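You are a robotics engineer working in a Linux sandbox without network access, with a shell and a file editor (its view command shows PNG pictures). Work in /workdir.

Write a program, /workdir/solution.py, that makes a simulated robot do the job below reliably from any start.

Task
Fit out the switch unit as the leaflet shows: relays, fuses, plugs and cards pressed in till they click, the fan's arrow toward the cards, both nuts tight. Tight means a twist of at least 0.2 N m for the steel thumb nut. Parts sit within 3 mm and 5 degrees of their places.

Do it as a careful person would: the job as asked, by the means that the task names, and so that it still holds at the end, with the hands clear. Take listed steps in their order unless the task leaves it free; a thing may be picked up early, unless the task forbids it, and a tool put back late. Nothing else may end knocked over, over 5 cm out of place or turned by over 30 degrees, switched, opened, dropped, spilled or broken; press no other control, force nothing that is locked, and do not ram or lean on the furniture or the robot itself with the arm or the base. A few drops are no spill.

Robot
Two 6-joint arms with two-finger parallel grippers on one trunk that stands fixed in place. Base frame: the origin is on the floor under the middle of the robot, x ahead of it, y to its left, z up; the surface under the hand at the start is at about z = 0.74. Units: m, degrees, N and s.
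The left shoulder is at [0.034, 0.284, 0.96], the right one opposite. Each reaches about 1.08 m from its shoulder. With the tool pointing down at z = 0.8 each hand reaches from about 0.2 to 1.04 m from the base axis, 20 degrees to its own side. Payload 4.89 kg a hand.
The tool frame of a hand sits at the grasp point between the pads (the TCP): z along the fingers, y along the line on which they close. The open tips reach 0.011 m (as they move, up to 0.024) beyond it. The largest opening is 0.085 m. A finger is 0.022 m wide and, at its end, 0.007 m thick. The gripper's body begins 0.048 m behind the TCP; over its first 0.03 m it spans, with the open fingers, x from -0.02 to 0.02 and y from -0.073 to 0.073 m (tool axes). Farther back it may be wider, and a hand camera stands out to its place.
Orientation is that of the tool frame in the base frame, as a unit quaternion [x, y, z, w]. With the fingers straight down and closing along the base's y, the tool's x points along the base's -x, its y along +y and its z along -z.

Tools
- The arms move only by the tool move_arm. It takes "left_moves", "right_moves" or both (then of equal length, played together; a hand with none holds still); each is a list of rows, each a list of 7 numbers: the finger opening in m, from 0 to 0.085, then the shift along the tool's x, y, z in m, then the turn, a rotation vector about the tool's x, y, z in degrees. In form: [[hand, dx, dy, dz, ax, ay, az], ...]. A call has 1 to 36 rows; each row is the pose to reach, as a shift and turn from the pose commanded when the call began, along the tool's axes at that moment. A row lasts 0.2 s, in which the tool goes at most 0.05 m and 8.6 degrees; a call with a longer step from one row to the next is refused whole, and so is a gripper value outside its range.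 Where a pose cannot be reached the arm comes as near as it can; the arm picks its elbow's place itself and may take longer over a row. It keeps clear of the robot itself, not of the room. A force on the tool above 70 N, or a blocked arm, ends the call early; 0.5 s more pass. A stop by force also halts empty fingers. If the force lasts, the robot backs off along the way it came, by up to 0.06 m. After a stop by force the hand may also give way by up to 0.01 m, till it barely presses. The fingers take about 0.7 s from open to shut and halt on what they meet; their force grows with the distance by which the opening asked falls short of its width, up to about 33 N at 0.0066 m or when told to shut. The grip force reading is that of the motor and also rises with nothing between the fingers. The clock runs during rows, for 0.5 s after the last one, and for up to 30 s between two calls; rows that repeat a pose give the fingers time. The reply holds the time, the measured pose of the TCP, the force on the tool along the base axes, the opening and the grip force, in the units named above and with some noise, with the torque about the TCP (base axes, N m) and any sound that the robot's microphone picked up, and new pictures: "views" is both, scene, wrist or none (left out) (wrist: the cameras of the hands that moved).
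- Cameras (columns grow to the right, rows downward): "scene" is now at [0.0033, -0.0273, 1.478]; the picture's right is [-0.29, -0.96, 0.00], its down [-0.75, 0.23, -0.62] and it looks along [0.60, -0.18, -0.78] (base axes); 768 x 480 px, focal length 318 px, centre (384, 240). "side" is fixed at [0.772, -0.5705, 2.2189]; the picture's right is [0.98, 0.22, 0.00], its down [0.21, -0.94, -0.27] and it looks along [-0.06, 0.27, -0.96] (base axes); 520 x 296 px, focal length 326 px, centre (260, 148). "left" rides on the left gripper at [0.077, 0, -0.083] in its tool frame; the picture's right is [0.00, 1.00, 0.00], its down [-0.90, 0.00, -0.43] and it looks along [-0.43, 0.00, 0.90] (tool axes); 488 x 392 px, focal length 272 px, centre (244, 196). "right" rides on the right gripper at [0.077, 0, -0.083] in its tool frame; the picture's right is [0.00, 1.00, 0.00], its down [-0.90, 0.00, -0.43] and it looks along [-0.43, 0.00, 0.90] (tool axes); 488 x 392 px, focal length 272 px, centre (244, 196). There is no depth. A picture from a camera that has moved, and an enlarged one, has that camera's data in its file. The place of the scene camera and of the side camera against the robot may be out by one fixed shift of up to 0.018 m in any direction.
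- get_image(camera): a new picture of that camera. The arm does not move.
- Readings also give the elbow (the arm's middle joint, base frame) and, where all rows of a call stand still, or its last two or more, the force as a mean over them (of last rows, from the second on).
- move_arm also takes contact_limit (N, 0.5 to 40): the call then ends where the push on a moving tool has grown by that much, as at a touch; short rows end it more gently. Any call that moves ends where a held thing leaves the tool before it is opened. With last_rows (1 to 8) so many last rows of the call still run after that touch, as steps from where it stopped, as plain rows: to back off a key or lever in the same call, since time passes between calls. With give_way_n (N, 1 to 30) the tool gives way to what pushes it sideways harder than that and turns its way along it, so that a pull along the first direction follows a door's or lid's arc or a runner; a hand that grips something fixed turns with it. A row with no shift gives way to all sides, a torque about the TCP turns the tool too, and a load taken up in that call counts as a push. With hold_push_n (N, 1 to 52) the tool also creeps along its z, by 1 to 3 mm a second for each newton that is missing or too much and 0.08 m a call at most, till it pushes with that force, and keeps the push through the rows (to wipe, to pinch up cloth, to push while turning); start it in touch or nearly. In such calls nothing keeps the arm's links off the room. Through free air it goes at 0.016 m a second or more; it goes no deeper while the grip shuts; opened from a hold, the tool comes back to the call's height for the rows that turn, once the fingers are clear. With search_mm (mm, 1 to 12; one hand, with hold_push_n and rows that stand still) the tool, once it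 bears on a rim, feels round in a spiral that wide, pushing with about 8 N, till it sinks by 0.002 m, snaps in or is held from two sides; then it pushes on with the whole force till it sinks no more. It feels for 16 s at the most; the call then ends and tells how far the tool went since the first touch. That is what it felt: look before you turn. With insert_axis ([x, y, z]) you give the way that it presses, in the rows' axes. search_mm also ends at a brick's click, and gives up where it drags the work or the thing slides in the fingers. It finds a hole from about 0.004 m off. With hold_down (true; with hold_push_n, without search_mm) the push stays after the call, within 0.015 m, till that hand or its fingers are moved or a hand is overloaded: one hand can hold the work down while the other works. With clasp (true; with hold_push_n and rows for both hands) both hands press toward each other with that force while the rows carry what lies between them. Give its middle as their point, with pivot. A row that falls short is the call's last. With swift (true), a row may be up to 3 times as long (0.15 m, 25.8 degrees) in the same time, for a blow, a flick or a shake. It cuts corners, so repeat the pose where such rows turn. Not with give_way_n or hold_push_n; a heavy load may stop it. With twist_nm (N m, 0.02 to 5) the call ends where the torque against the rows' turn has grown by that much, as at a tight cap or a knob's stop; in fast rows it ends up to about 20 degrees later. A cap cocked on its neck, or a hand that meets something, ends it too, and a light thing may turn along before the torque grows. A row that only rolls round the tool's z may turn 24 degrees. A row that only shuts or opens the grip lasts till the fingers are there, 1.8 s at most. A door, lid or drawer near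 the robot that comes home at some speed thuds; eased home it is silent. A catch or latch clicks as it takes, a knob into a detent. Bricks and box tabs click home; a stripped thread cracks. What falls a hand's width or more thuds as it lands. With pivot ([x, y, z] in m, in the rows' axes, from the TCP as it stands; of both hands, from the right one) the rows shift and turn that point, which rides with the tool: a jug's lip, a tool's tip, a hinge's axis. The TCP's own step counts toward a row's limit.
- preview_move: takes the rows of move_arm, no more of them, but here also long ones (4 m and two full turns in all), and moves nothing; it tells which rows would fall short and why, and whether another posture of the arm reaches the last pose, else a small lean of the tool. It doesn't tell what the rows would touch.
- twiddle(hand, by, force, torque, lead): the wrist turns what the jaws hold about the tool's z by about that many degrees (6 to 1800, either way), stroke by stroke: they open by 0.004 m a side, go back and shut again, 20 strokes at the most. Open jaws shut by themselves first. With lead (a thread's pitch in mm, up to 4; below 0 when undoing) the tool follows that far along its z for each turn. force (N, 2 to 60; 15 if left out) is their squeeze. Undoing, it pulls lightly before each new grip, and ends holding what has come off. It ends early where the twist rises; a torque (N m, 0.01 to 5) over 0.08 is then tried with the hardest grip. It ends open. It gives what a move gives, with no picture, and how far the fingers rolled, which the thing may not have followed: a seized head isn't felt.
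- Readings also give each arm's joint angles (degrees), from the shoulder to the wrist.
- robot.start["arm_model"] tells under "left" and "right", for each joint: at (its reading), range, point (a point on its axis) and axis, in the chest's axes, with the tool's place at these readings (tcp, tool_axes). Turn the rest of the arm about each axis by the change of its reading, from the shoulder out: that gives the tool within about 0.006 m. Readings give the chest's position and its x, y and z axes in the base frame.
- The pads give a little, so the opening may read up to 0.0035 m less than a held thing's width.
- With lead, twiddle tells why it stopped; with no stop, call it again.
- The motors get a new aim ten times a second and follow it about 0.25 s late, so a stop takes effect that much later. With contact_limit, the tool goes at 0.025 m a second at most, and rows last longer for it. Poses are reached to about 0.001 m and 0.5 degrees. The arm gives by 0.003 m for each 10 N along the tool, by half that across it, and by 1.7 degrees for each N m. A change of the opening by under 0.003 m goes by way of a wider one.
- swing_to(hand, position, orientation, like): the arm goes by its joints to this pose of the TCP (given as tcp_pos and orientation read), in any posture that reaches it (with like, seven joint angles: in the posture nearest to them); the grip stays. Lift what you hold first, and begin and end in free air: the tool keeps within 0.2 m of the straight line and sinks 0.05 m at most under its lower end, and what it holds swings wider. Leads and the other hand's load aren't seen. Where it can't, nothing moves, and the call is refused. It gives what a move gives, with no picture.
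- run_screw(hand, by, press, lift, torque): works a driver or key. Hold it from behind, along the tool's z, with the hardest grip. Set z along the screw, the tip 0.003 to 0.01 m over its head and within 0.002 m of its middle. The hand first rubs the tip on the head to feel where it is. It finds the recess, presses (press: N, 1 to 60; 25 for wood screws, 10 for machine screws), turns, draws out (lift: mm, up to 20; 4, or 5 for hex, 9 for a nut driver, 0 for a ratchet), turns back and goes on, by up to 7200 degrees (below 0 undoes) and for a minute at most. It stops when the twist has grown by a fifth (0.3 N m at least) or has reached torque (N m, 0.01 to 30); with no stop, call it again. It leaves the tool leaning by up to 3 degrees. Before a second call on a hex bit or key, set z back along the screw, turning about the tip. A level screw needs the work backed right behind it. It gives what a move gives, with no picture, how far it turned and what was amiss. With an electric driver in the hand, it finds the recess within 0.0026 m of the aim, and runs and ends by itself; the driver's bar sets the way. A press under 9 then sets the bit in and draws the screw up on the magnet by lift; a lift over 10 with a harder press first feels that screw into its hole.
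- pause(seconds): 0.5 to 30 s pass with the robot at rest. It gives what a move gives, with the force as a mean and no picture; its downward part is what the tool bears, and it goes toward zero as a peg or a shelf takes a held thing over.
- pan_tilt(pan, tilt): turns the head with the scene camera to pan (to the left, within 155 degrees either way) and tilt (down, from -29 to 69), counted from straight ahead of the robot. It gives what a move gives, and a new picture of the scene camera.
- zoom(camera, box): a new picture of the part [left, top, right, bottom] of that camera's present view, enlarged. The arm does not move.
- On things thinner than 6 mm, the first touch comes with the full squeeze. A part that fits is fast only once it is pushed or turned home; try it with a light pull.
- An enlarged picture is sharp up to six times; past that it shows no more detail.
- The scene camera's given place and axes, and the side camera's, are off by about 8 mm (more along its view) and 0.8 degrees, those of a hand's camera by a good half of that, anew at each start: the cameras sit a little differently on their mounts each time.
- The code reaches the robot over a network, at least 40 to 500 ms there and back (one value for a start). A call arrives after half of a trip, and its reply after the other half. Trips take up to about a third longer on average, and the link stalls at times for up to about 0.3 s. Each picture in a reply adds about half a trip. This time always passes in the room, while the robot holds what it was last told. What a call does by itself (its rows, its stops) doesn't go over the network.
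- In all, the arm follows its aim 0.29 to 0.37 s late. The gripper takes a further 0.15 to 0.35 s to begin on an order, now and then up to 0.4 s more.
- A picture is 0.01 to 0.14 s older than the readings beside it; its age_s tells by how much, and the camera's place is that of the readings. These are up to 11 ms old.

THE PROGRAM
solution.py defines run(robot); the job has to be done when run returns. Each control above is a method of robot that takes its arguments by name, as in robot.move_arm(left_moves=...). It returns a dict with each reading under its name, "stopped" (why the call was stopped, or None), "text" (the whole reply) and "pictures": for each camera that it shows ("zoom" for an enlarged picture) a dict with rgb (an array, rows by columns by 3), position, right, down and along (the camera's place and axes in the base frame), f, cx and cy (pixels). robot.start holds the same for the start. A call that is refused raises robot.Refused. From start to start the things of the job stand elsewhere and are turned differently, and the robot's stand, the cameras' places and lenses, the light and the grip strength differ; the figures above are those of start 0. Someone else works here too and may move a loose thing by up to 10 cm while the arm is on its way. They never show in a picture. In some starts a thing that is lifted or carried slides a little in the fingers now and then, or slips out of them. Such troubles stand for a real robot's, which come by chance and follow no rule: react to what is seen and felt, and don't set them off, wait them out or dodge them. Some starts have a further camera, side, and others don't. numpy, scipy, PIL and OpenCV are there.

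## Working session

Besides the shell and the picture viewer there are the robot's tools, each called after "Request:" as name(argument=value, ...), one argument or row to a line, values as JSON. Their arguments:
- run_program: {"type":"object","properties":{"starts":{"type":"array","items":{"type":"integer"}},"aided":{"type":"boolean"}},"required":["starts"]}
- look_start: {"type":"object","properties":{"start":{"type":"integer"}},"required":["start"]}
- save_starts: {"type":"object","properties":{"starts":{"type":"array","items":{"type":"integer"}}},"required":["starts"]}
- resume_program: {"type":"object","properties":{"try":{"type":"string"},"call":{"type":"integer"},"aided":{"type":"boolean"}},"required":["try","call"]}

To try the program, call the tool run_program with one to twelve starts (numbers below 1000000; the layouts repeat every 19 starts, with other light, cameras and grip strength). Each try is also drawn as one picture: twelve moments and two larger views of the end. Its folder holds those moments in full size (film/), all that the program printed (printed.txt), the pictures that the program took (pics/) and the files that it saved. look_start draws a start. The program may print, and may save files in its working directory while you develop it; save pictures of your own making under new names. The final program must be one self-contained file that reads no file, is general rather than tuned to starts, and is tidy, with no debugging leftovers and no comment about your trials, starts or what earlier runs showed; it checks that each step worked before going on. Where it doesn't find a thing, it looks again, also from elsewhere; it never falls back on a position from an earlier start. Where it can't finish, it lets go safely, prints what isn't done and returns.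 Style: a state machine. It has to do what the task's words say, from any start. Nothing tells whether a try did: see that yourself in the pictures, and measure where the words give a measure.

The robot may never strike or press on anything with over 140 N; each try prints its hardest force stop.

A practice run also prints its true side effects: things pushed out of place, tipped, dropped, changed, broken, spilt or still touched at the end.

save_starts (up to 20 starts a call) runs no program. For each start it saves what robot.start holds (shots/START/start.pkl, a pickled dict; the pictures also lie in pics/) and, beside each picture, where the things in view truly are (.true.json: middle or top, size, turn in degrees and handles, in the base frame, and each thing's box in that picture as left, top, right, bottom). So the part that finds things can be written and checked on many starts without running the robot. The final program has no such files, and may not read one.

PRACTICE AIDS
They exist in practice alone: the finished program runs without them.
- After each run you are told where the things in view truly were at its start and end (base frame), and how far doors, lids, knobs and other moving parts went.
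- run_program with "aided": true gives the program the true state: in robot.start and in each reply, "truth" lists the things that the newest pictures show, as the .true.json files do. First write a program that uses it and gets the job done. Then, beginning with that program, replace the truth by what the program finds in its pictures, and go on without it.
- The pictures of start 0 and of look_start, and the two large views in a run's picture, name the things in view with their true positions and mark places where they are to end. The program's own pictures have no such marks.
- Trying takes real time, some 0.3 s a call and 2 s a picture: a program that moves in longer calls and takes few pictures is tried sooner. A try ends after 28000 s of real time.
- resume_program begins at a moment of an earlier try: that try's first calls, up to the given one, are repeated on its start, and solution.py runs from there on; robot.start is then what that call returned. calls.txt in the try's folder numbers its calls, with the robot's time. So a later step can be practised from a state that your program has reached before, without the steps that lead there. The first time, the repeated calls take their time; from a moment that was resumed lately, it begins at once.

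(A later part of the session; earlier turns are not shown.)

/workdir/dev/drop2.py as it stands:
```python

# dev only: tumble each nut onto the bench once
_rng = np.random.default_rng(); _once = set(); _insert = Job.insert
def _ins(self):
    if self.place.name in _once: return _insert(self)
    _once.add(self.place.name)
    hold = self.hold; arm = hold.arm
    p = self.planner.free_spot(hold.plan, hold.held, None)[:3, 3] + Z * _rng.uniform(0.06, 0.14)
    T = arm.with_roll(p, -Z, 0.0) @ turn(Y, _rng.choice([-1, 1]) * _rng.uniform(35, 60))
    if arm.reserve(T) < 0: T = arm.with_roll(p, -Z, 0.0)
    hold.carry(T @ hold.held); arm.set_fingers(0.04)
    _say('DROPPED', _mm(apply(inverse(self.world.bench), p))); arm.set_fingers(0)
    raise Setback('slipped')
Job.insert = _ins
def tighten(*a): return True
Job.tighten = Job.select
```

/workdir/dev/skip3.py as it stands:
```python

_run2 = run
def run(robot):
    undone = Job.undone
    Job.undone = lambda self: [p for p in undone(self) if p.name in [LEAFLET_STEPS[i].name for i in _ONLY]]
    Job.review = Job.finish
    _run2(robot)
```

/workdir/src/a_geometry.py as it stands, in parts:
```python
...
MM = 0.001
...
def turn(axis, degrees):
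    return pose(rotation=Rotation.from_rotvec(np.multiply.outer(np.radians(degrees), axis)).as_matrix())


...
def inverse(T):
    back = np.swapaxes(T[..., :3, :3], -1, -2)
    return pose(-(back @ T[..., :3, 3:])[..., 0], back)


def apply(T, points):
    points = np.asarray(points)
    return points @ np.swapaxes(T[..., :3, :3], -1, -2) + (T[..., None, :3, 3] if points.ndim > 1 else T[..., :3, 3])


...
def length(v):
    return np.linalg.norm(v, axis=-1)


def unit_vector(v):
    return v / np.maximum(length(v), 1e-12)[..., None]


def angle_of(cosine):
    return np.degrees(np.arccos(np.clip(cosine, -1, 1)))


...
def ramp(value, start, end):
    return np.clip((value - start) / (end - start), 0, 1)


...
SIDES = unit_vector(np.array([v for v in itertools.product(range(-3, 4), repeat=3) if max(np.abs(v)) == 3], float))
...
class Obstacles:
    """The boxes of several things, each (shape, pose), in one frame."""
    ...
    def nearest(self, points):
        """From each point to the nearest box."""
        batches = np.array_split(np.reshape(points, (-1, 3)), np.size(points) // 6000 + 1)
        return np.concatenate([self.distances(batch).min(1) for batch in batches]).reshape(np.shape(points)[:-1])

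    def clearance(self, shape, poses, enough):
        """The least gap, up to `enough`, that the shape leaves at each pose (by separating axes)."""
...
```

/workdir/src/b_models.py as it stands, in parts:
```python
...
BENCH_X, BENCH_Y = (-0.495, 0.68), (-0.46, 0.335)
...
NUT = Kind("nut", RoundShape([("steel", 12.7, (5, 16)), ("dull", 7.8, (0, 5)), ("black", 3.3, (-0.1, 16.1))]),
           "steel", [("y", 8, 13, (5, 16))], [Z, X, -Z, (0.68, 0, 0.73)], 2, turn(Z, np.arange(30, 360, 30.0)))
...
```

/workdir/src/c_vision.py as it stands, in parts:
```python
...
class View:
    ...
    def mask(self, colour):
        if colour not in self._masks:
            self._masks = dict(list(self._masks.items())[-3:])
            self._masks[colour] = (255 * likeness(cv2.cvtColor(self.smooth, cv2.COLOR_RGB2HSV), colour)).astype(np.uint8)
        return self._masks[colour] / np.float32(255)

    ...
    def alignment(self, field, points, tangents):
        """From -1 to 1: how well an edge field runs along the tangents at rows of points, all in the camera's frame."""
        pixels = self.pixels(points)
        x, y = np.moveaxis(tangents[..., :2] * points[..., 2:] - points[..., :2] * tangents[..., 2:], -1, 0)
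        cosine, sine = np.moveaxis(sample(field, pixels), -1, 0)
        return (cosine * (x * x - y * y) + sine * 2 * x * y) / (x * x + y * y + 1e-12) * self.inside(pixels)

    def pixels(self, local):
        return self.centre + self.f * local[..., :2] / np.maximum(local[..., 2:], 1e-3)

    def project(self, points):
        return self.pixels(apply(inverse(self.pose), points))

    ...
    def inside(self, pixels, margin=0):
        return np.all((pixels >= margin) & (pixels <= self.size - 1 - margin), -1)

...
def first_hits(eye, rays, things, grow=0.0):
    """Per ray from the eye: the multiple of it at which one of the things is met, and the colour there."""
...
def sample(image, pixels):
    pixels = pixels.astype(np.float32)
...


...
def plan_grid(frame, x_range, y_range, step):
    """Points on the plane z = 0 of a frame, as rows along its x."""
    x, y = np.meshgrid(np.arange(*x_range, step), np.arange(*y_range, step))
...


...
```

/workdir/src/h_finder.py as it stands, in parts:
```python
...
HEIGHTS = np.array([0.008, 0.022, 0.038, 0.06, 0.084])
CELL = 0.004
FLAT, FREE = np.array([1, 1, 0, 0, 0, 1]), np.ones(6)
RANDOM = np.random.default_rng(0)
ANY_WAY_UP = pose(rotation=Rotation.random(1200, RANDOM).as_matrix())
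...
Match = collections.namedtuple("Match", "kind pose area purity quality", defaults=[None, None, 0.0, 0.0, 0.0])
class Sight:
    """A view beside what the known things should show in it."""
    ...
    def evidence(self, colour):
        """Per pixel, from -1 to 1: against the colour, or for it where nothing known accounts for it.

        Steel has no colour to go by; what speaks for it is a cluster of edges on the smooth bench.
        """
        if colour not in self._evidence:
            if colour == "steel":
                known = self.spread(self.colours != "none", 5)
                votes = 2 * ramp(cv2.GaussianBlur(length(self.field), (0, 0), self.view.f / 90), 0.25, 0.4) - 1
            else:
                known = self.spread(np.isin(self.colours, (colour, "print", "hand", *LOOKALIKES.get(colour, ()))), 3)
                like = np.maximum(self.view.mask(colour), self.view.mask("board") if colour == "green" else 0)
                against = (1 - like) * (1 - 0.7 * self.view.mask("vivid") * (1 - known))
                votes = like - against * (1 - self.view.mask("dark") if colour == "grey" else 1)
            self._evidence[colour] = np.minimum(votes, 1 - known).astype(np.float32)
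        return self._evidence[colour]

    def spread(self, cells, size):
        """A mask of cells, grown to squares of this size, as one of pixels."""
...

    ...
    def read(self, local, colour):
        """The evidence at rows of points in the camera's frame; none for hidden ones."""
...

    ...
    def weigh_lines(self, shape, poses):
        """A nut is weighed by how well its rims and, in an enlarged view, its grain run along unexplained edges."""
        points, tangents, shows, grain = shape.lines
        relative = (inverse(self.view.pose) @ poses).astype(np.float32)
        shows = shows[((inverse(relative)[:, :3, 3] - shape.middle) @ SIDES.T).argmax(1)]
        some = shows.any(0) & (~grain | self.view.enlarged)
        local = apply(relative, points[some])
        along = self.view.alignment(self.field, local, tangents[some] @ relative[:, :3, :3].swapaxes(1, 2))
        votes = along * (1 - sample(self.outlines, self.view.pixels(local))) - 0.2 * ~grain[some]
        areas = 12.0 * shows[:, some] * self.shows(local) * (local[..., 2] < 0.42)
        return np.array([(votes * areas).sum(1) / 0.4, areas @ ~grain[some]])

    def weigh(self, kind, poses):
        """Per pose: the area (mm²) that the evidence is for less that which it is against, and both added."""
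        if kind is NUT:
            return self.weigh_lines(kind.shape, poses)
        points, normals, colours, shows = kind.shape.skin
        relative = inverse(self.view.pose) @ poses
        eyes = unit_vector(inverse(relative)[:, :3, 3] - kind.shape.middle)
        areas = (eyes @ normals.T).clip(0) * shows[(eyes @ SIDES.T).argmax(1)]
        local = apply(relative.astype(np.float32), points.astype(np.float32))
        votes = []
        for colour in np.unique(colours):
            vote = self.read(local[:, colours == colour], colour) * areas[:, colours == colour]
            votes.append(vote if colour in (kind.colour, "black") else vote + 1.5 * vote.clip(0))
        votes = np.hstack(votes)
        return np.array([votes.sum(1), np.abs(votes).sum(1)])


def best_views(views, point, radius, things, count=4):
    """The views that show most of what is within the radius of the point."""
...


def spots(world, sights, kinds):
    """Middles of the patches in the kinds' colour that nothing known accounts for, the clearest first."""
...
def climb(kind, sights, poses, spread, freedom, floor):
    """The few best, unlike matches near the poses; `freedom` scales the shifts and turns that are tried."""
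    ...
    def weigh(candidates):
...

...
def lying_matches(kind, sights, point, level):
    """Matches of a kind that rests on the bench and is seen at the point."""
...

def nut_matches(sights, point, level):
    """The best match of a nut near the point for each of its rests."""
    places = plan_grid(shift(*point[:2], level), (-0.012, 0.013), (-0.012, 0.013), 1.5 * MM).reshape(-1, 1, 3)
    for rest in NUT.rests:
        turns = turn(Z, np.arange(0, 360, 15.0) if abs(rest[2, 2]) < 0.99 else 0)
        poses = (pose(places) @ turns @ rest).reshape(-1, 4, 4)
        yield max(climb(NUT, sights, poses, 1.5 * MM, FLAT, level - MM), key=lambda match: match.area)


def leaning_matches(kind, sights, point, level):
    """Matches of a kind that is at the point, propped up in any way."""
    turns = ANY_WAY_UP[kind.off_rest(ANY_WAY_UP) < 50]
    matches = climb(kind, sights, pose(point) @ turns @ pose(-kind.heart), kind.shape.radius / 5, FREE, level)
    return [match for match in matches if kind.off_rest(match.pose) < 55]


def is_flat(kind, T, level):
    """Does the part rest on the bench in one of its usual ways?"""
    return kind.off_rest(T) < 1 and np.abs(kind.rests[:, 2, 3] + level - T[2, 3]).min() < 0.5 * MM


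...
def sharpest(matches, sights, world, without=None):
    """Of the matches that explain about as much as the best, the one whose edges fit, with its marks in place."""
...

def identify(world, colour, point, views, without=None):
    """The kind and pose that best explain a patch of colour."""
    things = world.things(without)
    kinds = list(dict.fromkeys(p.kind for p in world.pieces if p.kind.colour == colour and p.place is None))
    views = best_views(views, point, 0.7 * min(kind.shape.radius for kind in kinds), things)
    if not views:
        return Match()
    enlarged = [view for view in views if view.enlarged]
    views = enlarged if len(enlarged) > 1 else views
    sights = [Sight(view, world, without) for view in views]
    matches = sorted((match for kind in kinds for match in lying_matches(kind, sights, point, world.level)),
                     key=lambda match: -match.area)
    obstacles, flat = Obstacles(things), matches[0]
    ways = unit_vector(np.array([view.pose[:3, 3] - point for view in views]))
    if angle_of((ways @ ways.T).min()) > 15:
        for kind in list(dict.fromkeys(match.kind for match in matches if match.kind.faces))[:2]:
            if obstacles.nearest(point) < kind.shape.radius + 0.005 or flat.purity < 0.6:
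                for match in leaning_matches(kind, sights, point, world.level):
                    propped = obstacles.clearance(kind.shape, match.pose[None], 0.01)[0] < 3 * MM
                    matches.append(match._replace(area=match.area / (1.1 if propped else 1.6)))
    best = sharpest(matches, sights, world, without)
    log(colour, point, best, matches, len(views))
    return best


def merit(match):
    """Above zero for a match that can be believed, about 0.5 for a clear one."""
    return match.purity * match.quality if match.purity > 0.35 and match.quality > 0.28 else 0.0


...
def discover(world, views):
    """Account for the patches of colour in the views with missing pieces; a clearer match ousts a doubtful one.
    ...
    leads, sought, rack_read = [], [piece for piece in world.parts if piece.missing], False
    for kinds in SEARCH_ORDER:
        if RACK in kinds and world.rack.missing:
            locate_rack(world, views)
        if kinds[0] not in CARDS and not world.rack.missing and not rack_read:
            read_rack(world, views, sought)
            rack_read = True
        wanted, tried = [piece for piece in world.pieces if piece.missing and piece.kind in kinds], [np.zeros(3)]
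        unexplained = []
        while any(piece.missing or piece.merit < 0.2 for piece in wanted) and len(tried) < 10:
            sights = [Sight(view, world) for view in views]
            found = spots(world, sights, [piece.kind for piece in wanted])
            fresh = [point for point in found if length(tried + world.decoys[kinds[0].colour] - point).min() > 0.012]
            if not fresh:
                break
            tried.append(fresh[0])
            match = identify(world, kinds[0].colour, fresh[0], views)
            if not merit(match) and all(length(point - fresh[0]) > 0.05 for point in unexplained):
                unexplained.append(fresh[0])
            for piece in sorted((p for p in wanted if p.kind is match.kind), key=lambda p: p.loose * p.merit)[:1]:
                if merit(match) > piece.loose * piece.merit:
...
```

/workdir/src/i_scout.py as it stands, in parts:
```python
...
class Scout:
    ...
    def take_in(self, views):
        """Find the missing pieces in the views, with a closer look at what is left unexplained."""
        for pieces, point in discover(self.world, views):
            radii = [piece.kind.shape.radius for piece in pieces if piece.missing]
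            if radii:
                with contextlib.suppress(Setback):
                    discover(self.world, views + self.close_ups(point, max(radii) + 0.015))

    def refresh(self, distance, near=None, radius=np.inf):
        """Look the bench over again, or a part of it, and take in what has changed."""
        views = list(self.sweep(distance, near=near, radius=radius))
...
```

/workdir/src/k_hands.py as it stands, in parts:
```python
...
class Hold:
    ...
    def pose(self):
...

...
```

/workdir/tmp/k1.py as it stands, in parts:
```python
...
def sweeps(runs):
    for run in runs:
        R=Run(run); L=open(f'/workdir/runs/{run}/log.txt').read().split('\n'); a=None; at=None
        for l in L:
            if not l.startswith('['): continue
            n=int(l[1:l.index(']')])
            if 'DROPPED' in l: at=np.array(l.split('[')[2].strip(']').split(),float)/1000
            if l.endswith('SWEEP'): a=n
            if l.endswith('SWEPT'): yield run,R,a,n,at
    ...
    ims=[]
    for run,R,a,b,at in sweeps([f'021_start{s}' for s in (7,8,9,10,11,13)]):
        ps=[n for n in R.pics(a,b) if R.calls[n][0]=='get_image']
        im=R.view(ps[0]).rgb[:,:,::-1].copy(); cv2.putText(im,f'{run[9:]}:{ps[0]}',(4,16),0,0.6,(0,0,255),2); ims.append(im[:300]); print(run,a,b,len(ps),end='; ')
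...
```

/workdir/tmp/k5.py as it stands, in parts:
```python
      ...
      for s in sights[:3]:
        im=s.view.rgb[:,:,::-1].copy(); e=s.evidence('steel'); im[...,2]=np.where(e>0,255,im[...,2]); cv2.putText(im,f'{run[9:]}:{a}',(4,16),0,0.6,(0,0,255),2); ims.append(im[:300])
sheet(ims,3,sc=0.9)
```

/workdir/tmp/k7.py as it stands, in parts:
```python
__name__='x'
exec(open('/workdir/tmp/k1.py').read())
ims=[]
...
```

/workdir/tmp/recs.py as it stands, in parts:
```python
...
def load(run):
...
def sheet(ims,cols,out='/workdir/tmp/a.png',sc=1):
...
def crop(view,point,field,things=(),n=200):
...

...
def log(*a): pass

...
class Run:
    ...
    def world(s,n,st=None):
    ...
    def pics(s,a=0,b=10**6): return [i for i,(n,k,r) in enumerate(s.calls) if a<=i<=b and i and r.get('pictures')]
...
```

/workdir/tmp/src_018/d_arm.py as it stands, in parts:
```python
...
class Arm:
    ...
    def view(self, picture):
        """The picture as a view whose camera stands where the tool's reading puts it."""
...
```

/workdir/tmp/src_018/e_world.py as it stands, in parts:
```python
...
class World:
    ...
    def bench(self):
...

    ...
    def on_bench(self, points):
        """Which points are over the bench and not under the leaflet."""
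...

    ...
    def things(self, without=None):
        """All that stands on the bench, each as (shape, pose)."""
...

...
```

View /workdir/tmp/a.png

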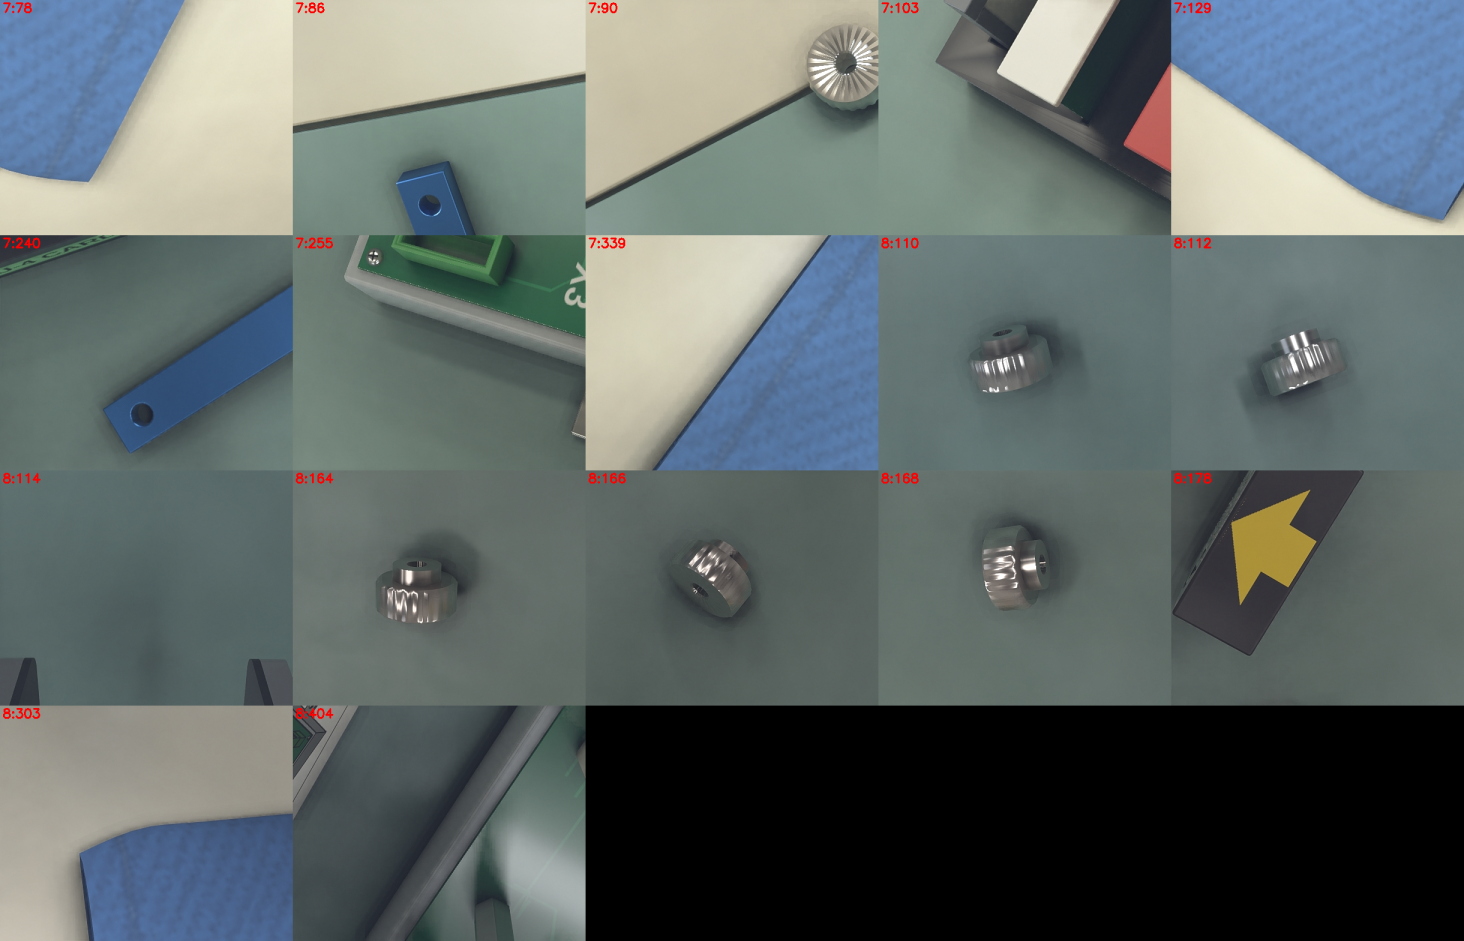

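```bash
cd /workdir; export OMP_NUM_THREADS=1 OPENBLAS_NUM_THREADS=1; python3 - <<'E'
def sub(p,a,b):
    s=open(p).read(); assert s.count(a)==1,(p,a,s.count(a)); open(p,'w').write(s.replace(a,b))
p='src/h_finder.py'; s=open(p).read()
a=s.index('def nut_matches'); b=s.index('def leaning_matches')
s=s[:a]+s[b:]
s=s.replace('''    if kind is NUT:
        return nut_matches(sights, point, level)
''','')
s=s.replace('''def is_flat(''','''def nut_places(world, middle, x_range, y_range, step, without=None):
    """A grid of points round a middle, each at the height at which the bench or the things on it would bear a nut."""
    grid = plan_grid(pose(middle * (1, 1, 0) + Z * world.level, world.unit[:3, :3]), x_range, y_range, step)
    eye = middle + 50 * Z
    depths = first_hits(eye, grid.reshape(-1, 3) - eye, world.things(without))[0].clip(0, 1).reshape(grid.shape[:2])
    grid[..., 2] += cv2.dilate((1 - depths) * (eye[2] - world.level), np.ones((2 * int(5 * MM / step) + 1,) * 2))
    return grid[world.on_bench(grid)]


def nut_spots(world, sights):
    """The places where a standing nut would fit the edges best, the clearest first."""
    points = nut_places(world, world.unit[:3, 3], BENCH_X, BENCH_Y, 2.5 * MM)
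    net, total = np.zeros((2, len(points)))
    for sight in sights:
        near = np.flatnonzero(sight.view.inside(sight.view.project(points)) & (length(points - sight.view.pose[:3, 3]) < 0.5))
        for some in np.array_split(near, len(near) // 5000 + 1) if len(near) else ():
            net[some], total[some] = sight.weigh(NUT, pose(points[some])) + (net[some], total[some])
    purity, found = net / (total + 300), []
    while purity.max() > 0.2 and len(found) < 4:
        found.append(points[purity.argmax()] + NUT.heart)
        purity[length((points - found[-1])[:, :2]) < 0.015] = 0
    return found


def nut_matches(world, sights, point, without):
    """Matches of a nut near the point in each of its rests, and tipped from them where it has something to lean on.

    What a match would gain just as well a little to one side, as along a straight edge, doesn't count.
    """
    places = pose(nut_places(world, point, (-0.012, 0.013), (-0.012, 0.013), 1.5 * MM, without))[:, None]
    obstacles, aside = Obstacles(world.things(without)), pose(turn(Z, np.arange(0, 360, 4.0))[:, :3, 0] * 0.018)
    for rest in NUT.rests if len(places) else ():
        poses = (places @ turn(Z, np.arange(0, 360, 15.0) if abs(rest[2, 2]) < 0.99 else 0) @ rest).reshape(-1, 4, 4)
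        matches = climb(NUT, sights, poses, 1.5 * MM, FLAT, world.level - MM)
        if len(sights) > 1 and obstacles.nearest(point) < 0.018:
            tipped = climb(NUT, sights, np.array([match.pose for match in matches]), 5 * MM, FREE, world.level)
            matches += [match._replace(area=match.area / 1.25) for match in tipped]
        best = max(matches, key=lambda match: match.area)
        share = 1 - max(sum(sight.weigh(NUT, aside @ best.pose)[0] for sight in sights).max(), 0) / max(best.area, 1)
        if obstacles.nearest(apply(best.pose, NUT.shape.middle)) > 5 * MM:
            yield best._replace(area=best.area * max(share, 0), purity=best.purity * max(share, 0))


def is_flat(''')
a=s.index('def identify'); b=s.index('def merit')
s=s[:a]+'''def part_matches(world, kinds, sights, point, without):
    """Matches of the kinds at the point; leaning ones too, if none lies well or there is something to lean on."""
    matches = sorted((match for kind in kinds for match in lying_matches(kind, sights, point, world.level)),
                     key=lambda match: -match.area)
    obstacles, flat = Obstacles(world.things(without)), matches[0]
    ways = unit_vector(np.array([sight.view.pose[:3, 3] - point for sight in sights]))
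    if angle_of((ways @ ways.T).min()) > 15:
        for kind in list(dict.fromkeys(match.kind for match in matches if match.kind.faces))[:2]:
            if obstacles.nearest(point) < kind.shape.radius + 0.005 or flat.purity < 0.6:
                for match in leaning_matches(kind, sights, point, world.level):
                    propped = obstacles.clearance(kind.shape, match.pose[None], 0.01)[0] < 3 * MM
                    matches.append(match._replace(area=match.area / (1.1 if propped else 1.6)))
    return matches


def identify(world, colour, point, views, without=None):
    """The kind and pose that best explain a patch of colour."""
    kinds = list(dict.fromkeys(p.kind for p in world.pieces if p.kind.colour == colour and p.place is None))
    views = best_views(views, point, 0.7 * min(kind.shape.radius for kind in kinds), world.things(without))
    enlarged = [view for view in views if view.enlarged]
    sights = [Sight(view, world, without) for view in (enlarged if len(enlarged) > 1 else views)]
    if not sights:
        return Match()
    matches = list(nut_matches(world, sights, point, without)) if NUT in kinds else part_matches(world, kinds, sights, point, without)
    best = sharpest(matches, sights, world, without)
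    log(colour, point, best, matches, len(views))
    return best


'''+s[b:]
open(p,'w').write(s)
sub(p,"found = spots(world, sights, [piece.kind for piece in wanted])","found = (nut_spots(world, sights) if NUT in kinds else []) + spots(world, sights, [piece.kind for piece in wanted])")
sub(p,"""                known = self.spread(self.colours != "none", 5)
                votes = 2 * ramp(cv2.GaussianBlur(length(self.field), (0, 0), self.view.f / 90), 0.25, 0.4) - 1
""","""                known = self.spread(~np.isin(self.colours, ("none", "board")), 5)
                blurred = cv2.GaussianBlur(np.dstack([self.field, length(self.field)]), (0, 0), self.view.f / 60)
                votes = 2 * ramp(blurred[..., 2] - length(blurred[..., :2]), *LIM) * (1 - self.view.mask("vivid")) - 1
""")
sub(p,"CELL = 0.004\n","CELL = 0.004\nLIM = (0.08, 0.16)\n")
sub(p,"what speaks for it is a cluster of edges on the smooth bench.","what speaks for it is a cluster of edges that run every way.")
E
cat > tmp/k8.py <<'E'
__name__='x'
exec(open('/workdir/tmp/k1.py').read())
# labelled close-up sets
S=[];ims=[]
for run in sorted(r for r in os.listdir('runs') if r[:3] in('021','022')):
    R=Run(run); a=None
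    for l in open(f'runs/{run}/log.txt'):
        if 'INSPECT' in l and l.split()[4]=='nut': a=int(l[1:l.index(']')])
        if 'seen nut' in l and a is not None:
            n=int(l[1:l.index(']')]); st=[e[2] for e in R.logs if e[2].get('state')=='inspect' and e[2]['n']==a][-1]
            W=R.world(a,st); piece=W.pieces[st['piece']]; z=[m for m in R.pics(a+1,n) if R.calls[m][0]=='zoom'][:2]
            S.append((run,a,z)); im=crop(R.view(z[0]),piece.middle,0.06,n=100); cv2.putText(im,f'{len(S)-1}',(2,12),0,0.45,(0,0,255),1); ims.append(im); a=None
pickle.dump(S,open('tmp/nutsets.pkl','wb')); sheet(ims,14)
E
python3 tmp/k8.py
```

```text
(no output)
```

View /workdir/tmp/a.png

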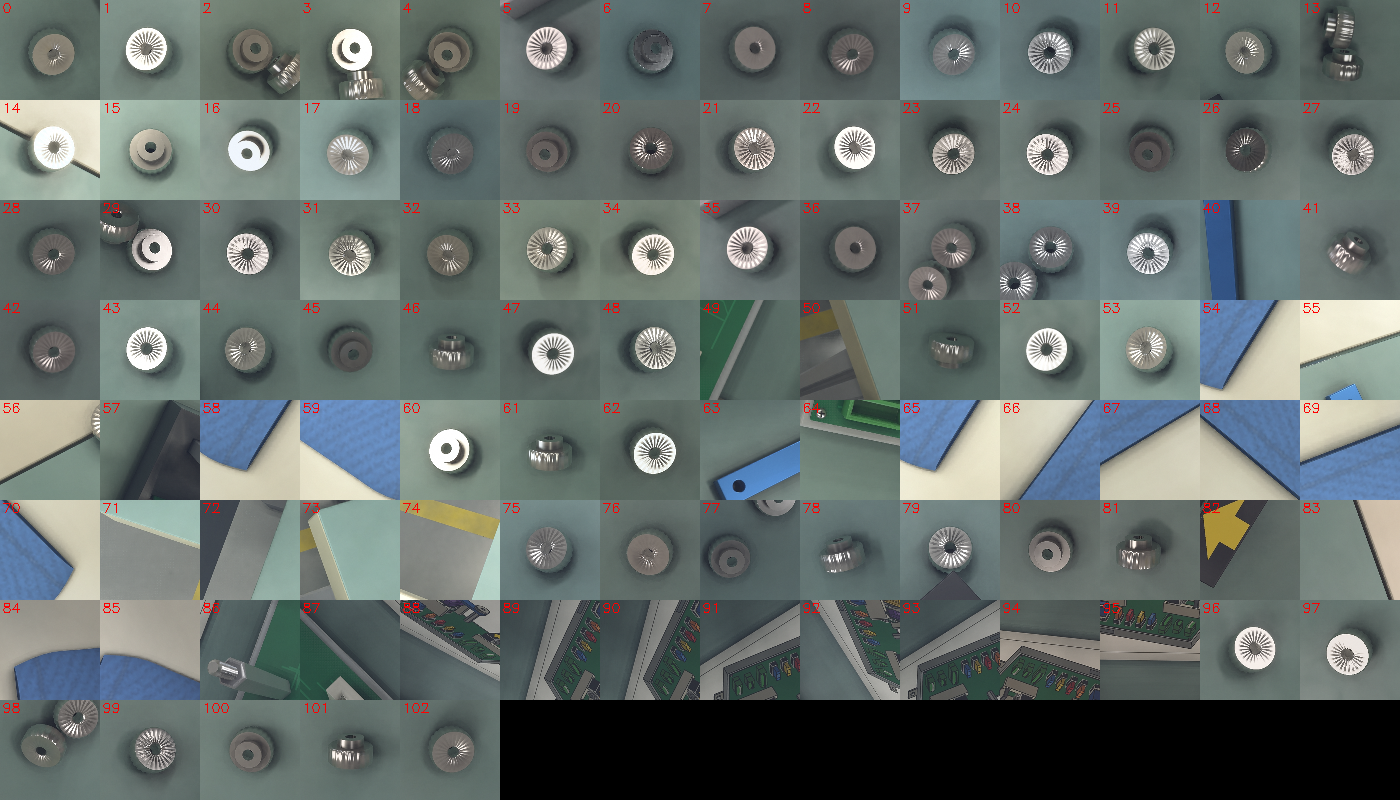

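```bash
cd /workdir; export OMP_NUM_THREADS=1 OPENBLAS_NUM_THREADS=1; cat > tmp/k9.py <<'E'
__name__='x'
exec(open('/workdir/tmp/k1.py').read())
import time
S=pickle.load(open('tmp/nutsets.pkl','rb'))
L={'inv':[2,3,4,6,15,16,19,25,29,45,60,77,80,100],'side':[13,41,46,51,61,78,81,101],'tilt':[26,98],'false':[40,49,50,*range(54,60),*range(63,75),*range(82,96)]}
lab=lambda i: next((k for k,v in L.items() if i in v),'up')
out=collections.defaultdict(list); R=None; t=time.process_time()
for i,(run,a,z) in enumerate(S):
    if sys.argv[1:] and lab(i) not in sys.argv[1:]: continue
    if R is None or R.name!=run: R=Run(run); R.name=run
    st=[e[2] for e in R.logs if e[2].get('state')=='inspect' and e[2]['n']==a][-1]
    W=R.world(a,st); piece=W.pieces[st['piece']]
    m=identify(W,'steel',piece.heart,[R.view(n) for n in z],piece)
    out[lab(i)].append(f"{i}:{m.purity:.2f}/{m.quality:.2f}/{angle_of(m.pose[2,2]):.0f}" if m.kind else f'{i}:-')
for k,v in out.items(): print(k,' '.join(v))
print(time.process_time()-t)
E
python3 tmp/k9.py
```

```text
up 0:0.87/0.54/0 1:1.05/0.62/0 5:1.31/0.58/0 7:1.02/0.69/0 8:1.18/0.50/0 9:0.80/0.50/0 10:1.02/0.44/0 11:0.97/0.51/0 12:1.15/0.45/0 14:1.03/0.55/0 17:0.93/0.49/0 18:1.01/0.49/0 20:0.80/0.41/0 21:0.95/0.52/0 22:1.32/0.56/0 23:1.24/0.57/0 24:1.10/0.57/0 27:0.96/0.63/0 28:1.15/0.52/0 30:1.06/0.57/0 31:0.88/0.52/0 32:0.79/0.60/0 33:1.00/0.54/0 34:1.05/0.53/0 35:1.31/0.53/0 36:1.02/0.63/0 37:1.21/0.52/0 38:0.87/0.57/0 39:0.99/0.45/0 42:1.13/0.58/0 43:1.03/0.60/0 44:1.16/0.55/0 47:1.16/0.52/0 48:1.24/0.60/0 52:1.24/0.39/0 53:1.16/0.58/0 62:1.37/0.49/0 75:1.12/0.56/0 76:1.06/0.52/0 79:1.14/0.54/0 96:1.34/0.56/0 97:0.87/0.60/0 99:0.91/0.55/0 102:0.92/0.53/0
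inv 2:1.13/0.58/180 3:1.05/0.55/180 4:0.93/0.55/180 6:0.75/0.54/180 15:1.03/0.55/180 16:0.94/0.56/180 19:1.07/0.56/180 25:0.99/0.60/180 29:1.15/0.62/180 45:0.86/0.50/180 60:1.03/0.53/180 77:1.11/0.51/180 80:0.89/0.55/180 100:1.12/0.55/180
side 13:0.53/0.49/90 41:0.37/0.32/90 46:0.58/0.48/90 51:0.18/0.25/90 61:0.66/0.56/90 78:0.47/0.72/90 81:0.27/0.46/90 101:0.59/0.53/90
tilt 26:0.63/0.50/43 98:0.66/0.54/43
false 40:- 49:0.06/0.45/92 50:0.01/0.22/90 54:- 55:0.04/0.25/90 56:- 57:0.09/0.47/91 58:0.03/0.16/0 59:0.06/0.15/90 63:0.01/0.41/90 64:- 65:- 66:0.01/0.26/90 67:- 68:- 69:- 70:- 71:0.08/0.43/90 72:- 73:0.05/0.19/90 74:0.05/0.44/90 82:0.04/0.27/24 83:- 84:0.10/0.41/90 85:- 86:0.09/0.48/74 87:0.10/0.40/93 88:- 89:- 90:- 91:- 92:0.12/0.59/102 93:- 94:- 95:-
88.920767633
```

```bash
cd /workdir; export OMP_NUM_THREADS=1 OPENBLAS_NUM_THREADS=1; cat > tmp/k10.py <<'E'
__name__='x'
exec(open('/workdir/tmp/k1.py').read())
S=pickle.load(open('tmp/nutsets.pkl','rb')); ims=[]
for i in map(int,sys.argv[1:]):
    run,a,z=S[i]; R=Run(run)
    st=[e[2] for e in R.logs if e[2].get('state')=='inspect' and e[2]['n']==a][-1]
    W=R.world(a,st); piece=W.pieces[st['piece']]; vs=[R.view(n) for n in z]
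    m=identify(W,'steel',piece.heart,vs,piece)
    for v in vs:
        s=Sight(v,W,piece); m1=max(nut_matches(W,[s],piece.heart,piece),key=lambda m:m.area)
        print(i,np.round((apply(m1.pose,NUT.heart)-apply(m.pose,NUT.heart))*1000,1),round(float(m1.purity),2),np.round(s.weigh(NUT,m.pose[None])[:,0]))
        T=m.pose; c=apply(T,NUT.shape.middle); im=crop(v,c,0.045,n=300); u=v.project(c); h=0.0225*v.f/apply(inverse(v.pose),c)[2]
        pts,tg,sh,gr=NUT.shape.lines; k=sh[((apply(inverse(T),v.pose[:3,3])-NUT.shape.middle)@SIDES.T).argmax()]>0
        al=v.alignment(s.field,apply(inverse(v.pose)@T,pts[k])[None],(tg[k]@(inverse(v.pose)@T)[:3,:3].T)[None])[0]
        for w,x,g in zip((v.project(apply(T,pts[k]))-u)*150/h+150,al,gr[k]): cv2.circle(im,tuple(w.astype(int)),2 if g else 3,(0,255,0) if x>0.3 else (0,0,255) if x<-0.1 else (0,255,255),-1 if g else 1)
        ims.append(im)
sheet(ims,4)
E
python3 tmp/k10.py 51 81 41 78
```

```text
51 [ 1.4 -1.8  0. ] 0.11 [-33. 480.]
51 [-0.9  1.3  0. ] 0.37 [294. 576.]
81 [-0.8 -1.  -0. ] 0.22 [123. 576.]
81 [ 0.2  0.7 -0. ] 0.34 [233. 480.]
41 [ 0.3 -0.4 -0. ] 0.29 [212. 588.]
41 [-0.7 -0.1 -0. ] 0.41 [270. 468.]
78 [-0.4 -0.1  0. ] 0.39 [320. 576.]
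78 [-0.6  0.5  0. ] 0.34 [280. 624.]
```

View /workdir/tmp/a.png

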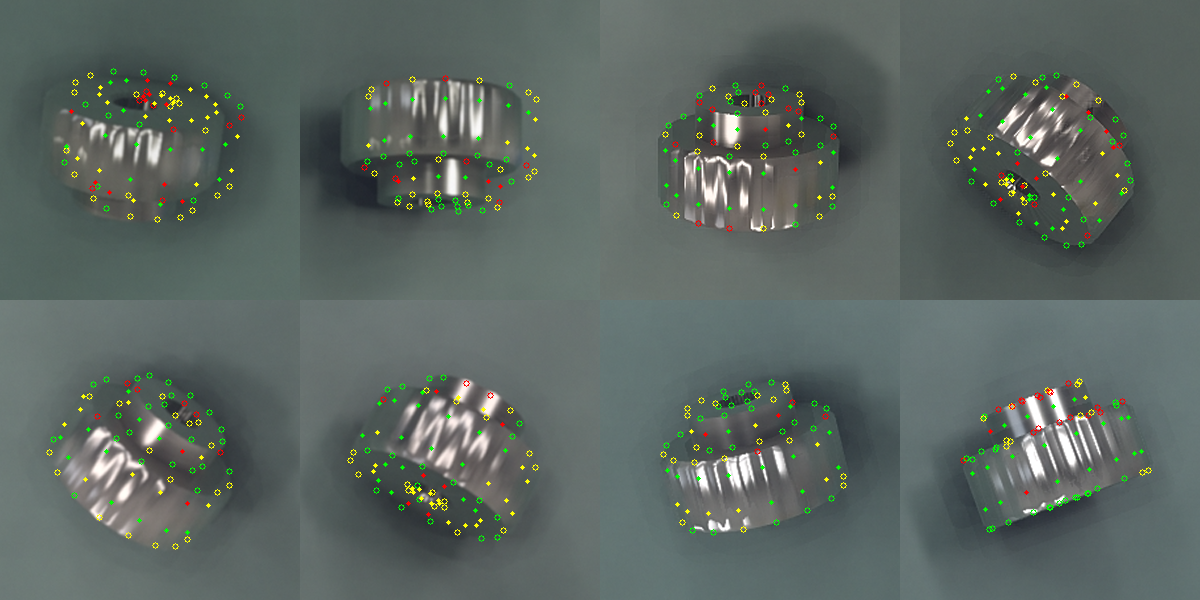

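```bash
cd /workdir; export OMP_NUM_THREADS=1 OPENBLAS_NUM_THREADS=1; python3 - <<'E'
def sub(p,a,b):
    s=open(p).read(); assert s.count(a)==1,(p,a,s.count(a)); open(p,'w').write(s.replace(a,b))
sub('src/h_finder.py',"""        votes = along * (1 - sample(self.outlines, self.view.pixels(local))) - 0.2 * ~grain[some]
""","""        along *= 1 - sample(self.outlines, self.view.pixels(local))
        votes = np.where(grain[some], 1.5 * along, along.clip(0) - 0.2)
""")
E
python3 tmp/k9.py side false tilt inv
```

```text
inv 2:1.11/0.58/180 3:1.01/0.55/180 4:0.92/0.55/180 6:0.70/0.55/180 15:1.02/0.56/180 16:0.93/0.56/180 19:1.06/0.54/180 25:0.97/0.60/180 29:1.13/0.61/180 45:0.85/0.50/180 60:1.00/0.53/180 77:1.09/0.51/180 80:0.87/0.56/180 100:1.11/0.55/180
side 13:0.55/0.49/90 41:0.55/0.32/90 46:0.84/0.49/90 51:0.55/0.40/90 61:0.95/0.57/90 78:0.70/0.72/90 81:0.52/0.45/90 101:0.88/0.53/90
tilt 26:0.81/0.51/43 98:0.56/0.55/43
false 40:- 49:0.07/0.47/92 50:0.19/0.16/43 54:0.00/0.18/43 55:0.03/0.25/90 56:0.11/0.24/90 57:0.18/0.26/50 58:0.11/0.35/90 59:0.06/0.14/43 63:0.18/0.46/85 64:- 65:0.10/0.18/43 66:0.02/0.15/0 67:0.02/0.12/43 68:0.03/0.22/90 69:0.01/0.18/90 70:0.06/0.19/90 71:0.09/0.47/90 72:- 73:0.11/0.16/43 74:0.13/0.16/43 82:0.22/0.48/100 83:0.00/0.24/43 84:0.11/0.16/43 85:0.06/0.20/90 86:0.16/0.23/41 87:0.08/0.49/81 88:- 89:0.15/0.40/155 90:0.19/0.32/69 91:0.06/0.46/69 92:- 93:0.01/0.43/68 94:0.14/0.31/48 95:-
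52.76466150500001
```

```bash
cd /workdir; export OMP_NUM_THREADS=1 OPENBLAS_NUM_THREADS=1; cat > tmp/k11.py <<'E'
__name__='x'
exec(open('/workdir/tmp/k1.py').read())
import time
def show(W,views,name):
    L=[]
    global log
    def log(tag,*a):
        if tag=='steel': m=a[1]; L.append(f"{tuple(np.round(apply(inverse(W.unit),a[0] if not m.kind else apply(m.pose,NUT.heart))*1000).astype(int).tolist())}{m.purity:.2f}/{m.quality:.2f}/{m.kind and int(angle_of(m.pose[2,2]))}".replace(' ',''))
    t=time.process_time(); leads=discover(W,views)
    print(name,' '.join(L),'| missing',sum(p.missing for p in W.parts if p.kind is NUT),round(time.process_time()-t),flush=True)
if sys.argv[1]=='survey':
  for run in sorted(r for r in os.listdir('runs') if r[:3] in sys.argv[2:]):
    R=Run(run); st=[e[2] for e in R.logs if e[2].get('state')=='select'][0]
    idx=[i for i in R.pics(4,st['n']) if R.calls[i][0]=='get_image' and R.calls[i][1]['camera']!='scene' and R.calls[i+1][0]!='get_image']
    W=R.world(0,st)
    for p in W.parts:
        if p.kind is NUT: p.pose=None
    show(W,[R.view(i) for i in idx],run[:3]+run[9:])
elif sys.argv[1]=='unit':
  for run,a,b in (('020_start2',67,75),('020_start2',84,92),('020_start3',66,77),('020_start4',74,82),('020_start4',91,99),('020_start6',92,100),('020_start6',127,135)):
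    R=Run(run); W=R.world(a+4); show(W,[R.view(n) for n in R.pics(a,b) if R.calls[n][0]=='get_image'],f'{run}:{a}')
else:
  for run,R,a,b,at in sweeps([f'021_start{s}' for s in (7,8,9,10,11,13)]):
    show(R.world(a),[R.view(n) for n in R.pics(a,b) if R.calls[n][0]=='get_image'],f'{run[9:]}:{a}')
E
python3 tmp/k11.py unit; python3 tmp/k11.py bench; python3 tmp/k11.py survey 018 022
```

```text
020_start2:67 (-59,-18,11)0.83/0.49/7 | missing 0 1
020_start2:84 (-59,-18,10)0.82/0.64/6 (-189,64,-16)0.25/0.50/100 (25,109,-1)0.00/0.00/None (106,-19,13)0.18/0.59/83 | missing 1 7
020_start3:66 (-145,115,-18)0.38/0.63/89 | missing 0 1
020_start4:74 (51,3,14)0.45/0.45/87 | missing 0 1
020_start4:91 (-108,35,14)0.81/0.70/17 (-124,40,21)0.60/0.61/65 | missing 0 4
020_start6:92 (-31,-65,18)0.46/0.70/176 | missing 0 1
020_start6:127 (-142,64,12)0.46/0.71/45 (-362,8,2)0.28/0.34/44 (-31,-67,22)0.35/0.62/6 (-284,4,-10)0.42/0.41/66 (-346,-110,-18)0.10/0.43/89 (-441,-7,-18)0.04/0.22/89 (-222,228,7)0.04/0.50/83 | missing 0 10
7:75 (6,-361,-25)0.92/0.65/179 | missing 0 1
7:96 (-62,-339,-25)0.60/0.66/179 | missing 0 1
7:116 (-44,-320,-25)0.27/0.49/179 | missing 1 3
8:74 (190,-303,-25)0.85/0.65/179 | missing 0 2
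8:96 (-15,-404,-20)0.79/0.64/0 | missing 0 2
8:118 (-4,-373,-17)0.31/0.60/90 | missing 1 3
9:76 (60,-203,-20)0.85/0.70/0 | missing 0 2
9:98 (61,-204,-20)0.79/0.69/0 | missing 0 2
9:120 (83,-166,-25)0.58/0.66/179 | missing 0 2
9:146 (26,-293,-17)0.65/0.65/42 | missing 0 2
9:190 (9,-272,-25)0.82/0.69/179 (26,-294,-17)0.55/0.63/42 | missing 0 4
9:220 (53,-211,-20)0.81/0.69/0 (26,-294,-17)0.72/0.63/42 | missing 0 3
10:81 (1,-213,-17)0.32/0.63/90 (-206,-145,26)0.06/0.64/92 (-159,-136,-13)0.00/0.00/None | missing 1 4
10:109 (-2,-237,-25)0.56/0.65/179 (-4,-214,-16)0.23/0.59/106 (-224,-155,20)0.18/0.53/52 (151,-127,-1)0.00/0.00/None (-160,-148,-13)0.05/0.64/110 | missing 1 11
10:182 (3,-211,-17)0.28/0.63/90 (58,-182,-19)0.35/0.56/93 (76,-165,-6)0.02/0.48/93 (-226,-156,18)0.21/0.53/50 | missing 1 9
11:76 (46,-299,-25)0.64/0.67/179 | missing 0 1
11:96 (75,-255,-17)0.50/0.60/42 | missing 0 1
11:134 (-10,-341,-20)0.89/0.64/0 | missing 0 2
13:69 (30,-243,-17)0.32/0.71/90 (-274,-186,-17)0.06/0.55/42 | missing 1 5
01858 (438,-169,-20)0.68/0.54/0 (299,-161,-18)0.24/0.52/90 (605,-441,-18)0.26/0.18/89 (633,166,-18)0.16/0.38/89 (626,-417,-18)0.16/0.59/90 (539,-373,-20)0.18/0.45/0 (-303,174,24)0.13/0.35/83 (479,319,-17)0.10/0.24/42 (531,-427,-18)0.06/0.37/89 | missing 1 57
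01862 (245,-123,-20)1.05/0.69/0 (198,-60,-20)0.63/0.71/0 | missing 0 17
01865 (314,-131,-20)0.60/0.64/0 (302,-214,-25)0.26/0.57/179 (302,-215,-25)0.30/0.62/179 (499,-414,-17)0.13/0.26/42 (-254,-283,10)0.21/0.53/94 (494,-346,-17)0.09/0.21/42 (260,-193,8)0.00/0.00/None (631,158,-20)0.05/0.17/0 | missing 1 61
01867 (322,-207,-20)0.53/0.67/0 (231,-36,-20)0.72/0.69/0 | missing 0 17
01868 (390,249,-20)0.57/0.54/0 (212,-78,-20)0.56/0.69/0 | missing 0 15
01869 (201,46,-20)0.63/0.74/0 (355,-132,-20)0.63/0.67/0 | missing 0 17
01870 (144,-179,-20)0.70/0.60/0 (414,-104,-20)0.67/0.55/0 | missing 0 16
01871 (143,-117,-20)1.00/0.70/0 (274,-108,-20)0.71/0.68/0 | missing 0 16
01874 (288,-75,-20)0.70/0.64/0 (249,-187,-20)0.72/0.66/0 | missing 0 16
01875 (285,-107,-20)0.70/0.67/0 (358,171,-20)0.72/0.67/0 | missing 0 15
02210 (322,-208,-20)0.87/0.65/0 (230,-36,-20)0.71/0.60/0 | missing 0 16
02211 (212,-78,-20)1.14/0.70/0 (390,250,-20)0.88/0.66/0 | missing 0 17
02213 (145,-179,-20)0.87/0.67/0 (413,-106,-20)0.61/0.57/0 | missing 0 17
0227 (491,54,-17)0.65/0.52/42 (342,-194,-20)0.60/0.64/0 | missing 0 16
0228 (302,-214,-20)0.68/0.63/0 (314,-131,-20)0.42/0.65/0 | missing 0 16
0229 (128,-294,-20)0.84/0.70/0 (302,-90,-20)0.91/0.65/0 | missing 0 16
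```

```bash
cd /workdir; export OMP_NUM_THREADS=1 OPENBLAS_NUM_THREADS=1; grep -h "seen nut" runs/018_start58/log.txt; cat > tmp/k12.py <<'E'
__name__='x'
exec(open('/workdir/tmp/k1.py').read())
ims=[]
for run,p in (('018_start58',(299,-161,-20)),('018_start65',(302,-214,-20))):
    R=Run(run); st=[e[2] for e in R.logs if e[2].get('state')=='select'][0]
    idx=[i for i in R.pics(4,st['n']) if R.calls[i][0]=='get_image' and R.calls[i][1]['camera']!='scene' and R.calls[i+1][0]!='get_image']
    W=R.world(0,st); c=apply(W.unit,np.array(p)*MM)
    T=min((q.pose for q in W.parts if q.kind is NUT and q.loose),key=lambda T:length(T[:3,3]-c)); print(apply(inverse(W.unit),T[:3,3]))
    for q in W.parts:
        if q.kind is NUT: q.pose=None
    for v in best_views([R.view(i) for i in idx],c,0.013,W.things()):
        s=Sight(v,W); print(np.round(s.weigh(NUT,T[None])[:,0]),length(v.pose[:3,3]-c).round(2)); ims.append(crop(v,c,0.06,n=200))
sheet(ims,8)
E
python3 tmp/k12.py
```

```text
[743]   seen nut p0.45 q0.60 off 0 at [ 438.2 -169.0  10.6] 
[783]   seen nut p0.56 q0.60 off 0 at [ 304.9 -167.1  10.6] 
[801]   seen nut p0.55 q0.52 off 0 at [ 265.9 -134.2  10.6] 
[ 0.30499391 -0.1666891  -0.03010107]
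[151. 288.] 0.27
[105. 300.] 0.28
[ 0.30275387 -0.21387089 -0.0301014 ]
[118. 264.] 0.29
[224. 372.] 0.4
[257. 360.] 0.4
[342. 420.] 0.55
```

View /workdir/tmp/a.png

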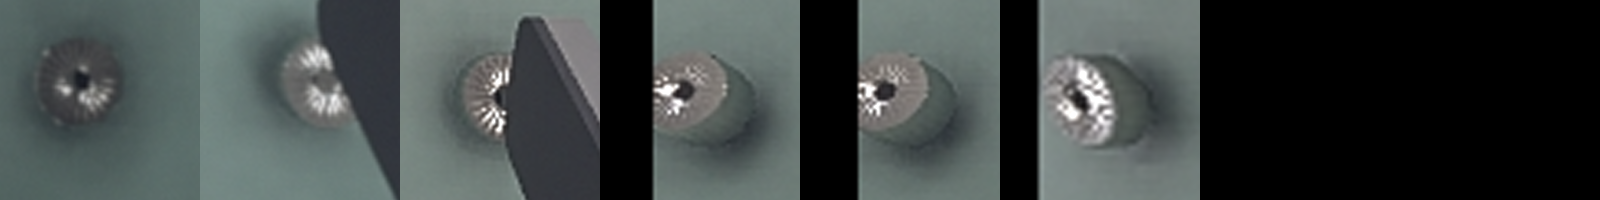

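```bash
cd /workdir; export OMP_NUM_THREADS=1 OPENBLAS_NUM_THREADS=1; python3 - <<'E'
def sub(p,a,b):
    s=open(p).read(); assert s.count(a)==1,(p,a,s.count(a)); open(p,'w').write(s.replace(a,b))
p='src/h_finder.py'
sub(p,"""        unexplained = []
""","""        unexplained, rings = [], nut_spots(world, views) if wanted and NUT in kinds else []
""")
sub(p,"""            sights = [Sight(view, world) for view in views]
            found = (nut_spots(world, sights) if NUT in kinds else []) + spots(world, sights, [piece.kind for piece in wanted])
""","""            found = rings + spots(world, [Sight(view, world) for view in views], [piece.kind for piece in wanted])
""")
sub(p,"def nut_spots(world, sights):","def nut_spots(world, views):")
sub(p,"""    for sight in sights:
        near = np.flatnonzero(sight.view.inside(sight.view.project(points)) & (length(points - sight.view.pose[:3, 3]) < 0.5))
""","""    for view in views:
        sight = Sight(view, world)
        near = np.flatnonzero(view.inside(view.project(points)) & (length(points - view.pose[:3, 3]) < 0.42))
""")
sub(p,"LIM = (0.08, 0.16)\n","")
sub(p,"*LIM)","0.08, 0.16)")
sub('src/i_scout.py',"""max(radii) + 0.015))
""","""max(radii) + 0.015))
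                if any(piece.missing for piece in pieces):
                    self.world.decoys[pieces[0].kind.colour].append(point)
""")
E
./build.sh && echo "_ONLY=[18,19]" >> solution.py && cat dev/skip3.py dev/drop2.py >> solution.py
```

```text
2471 solution.py
```

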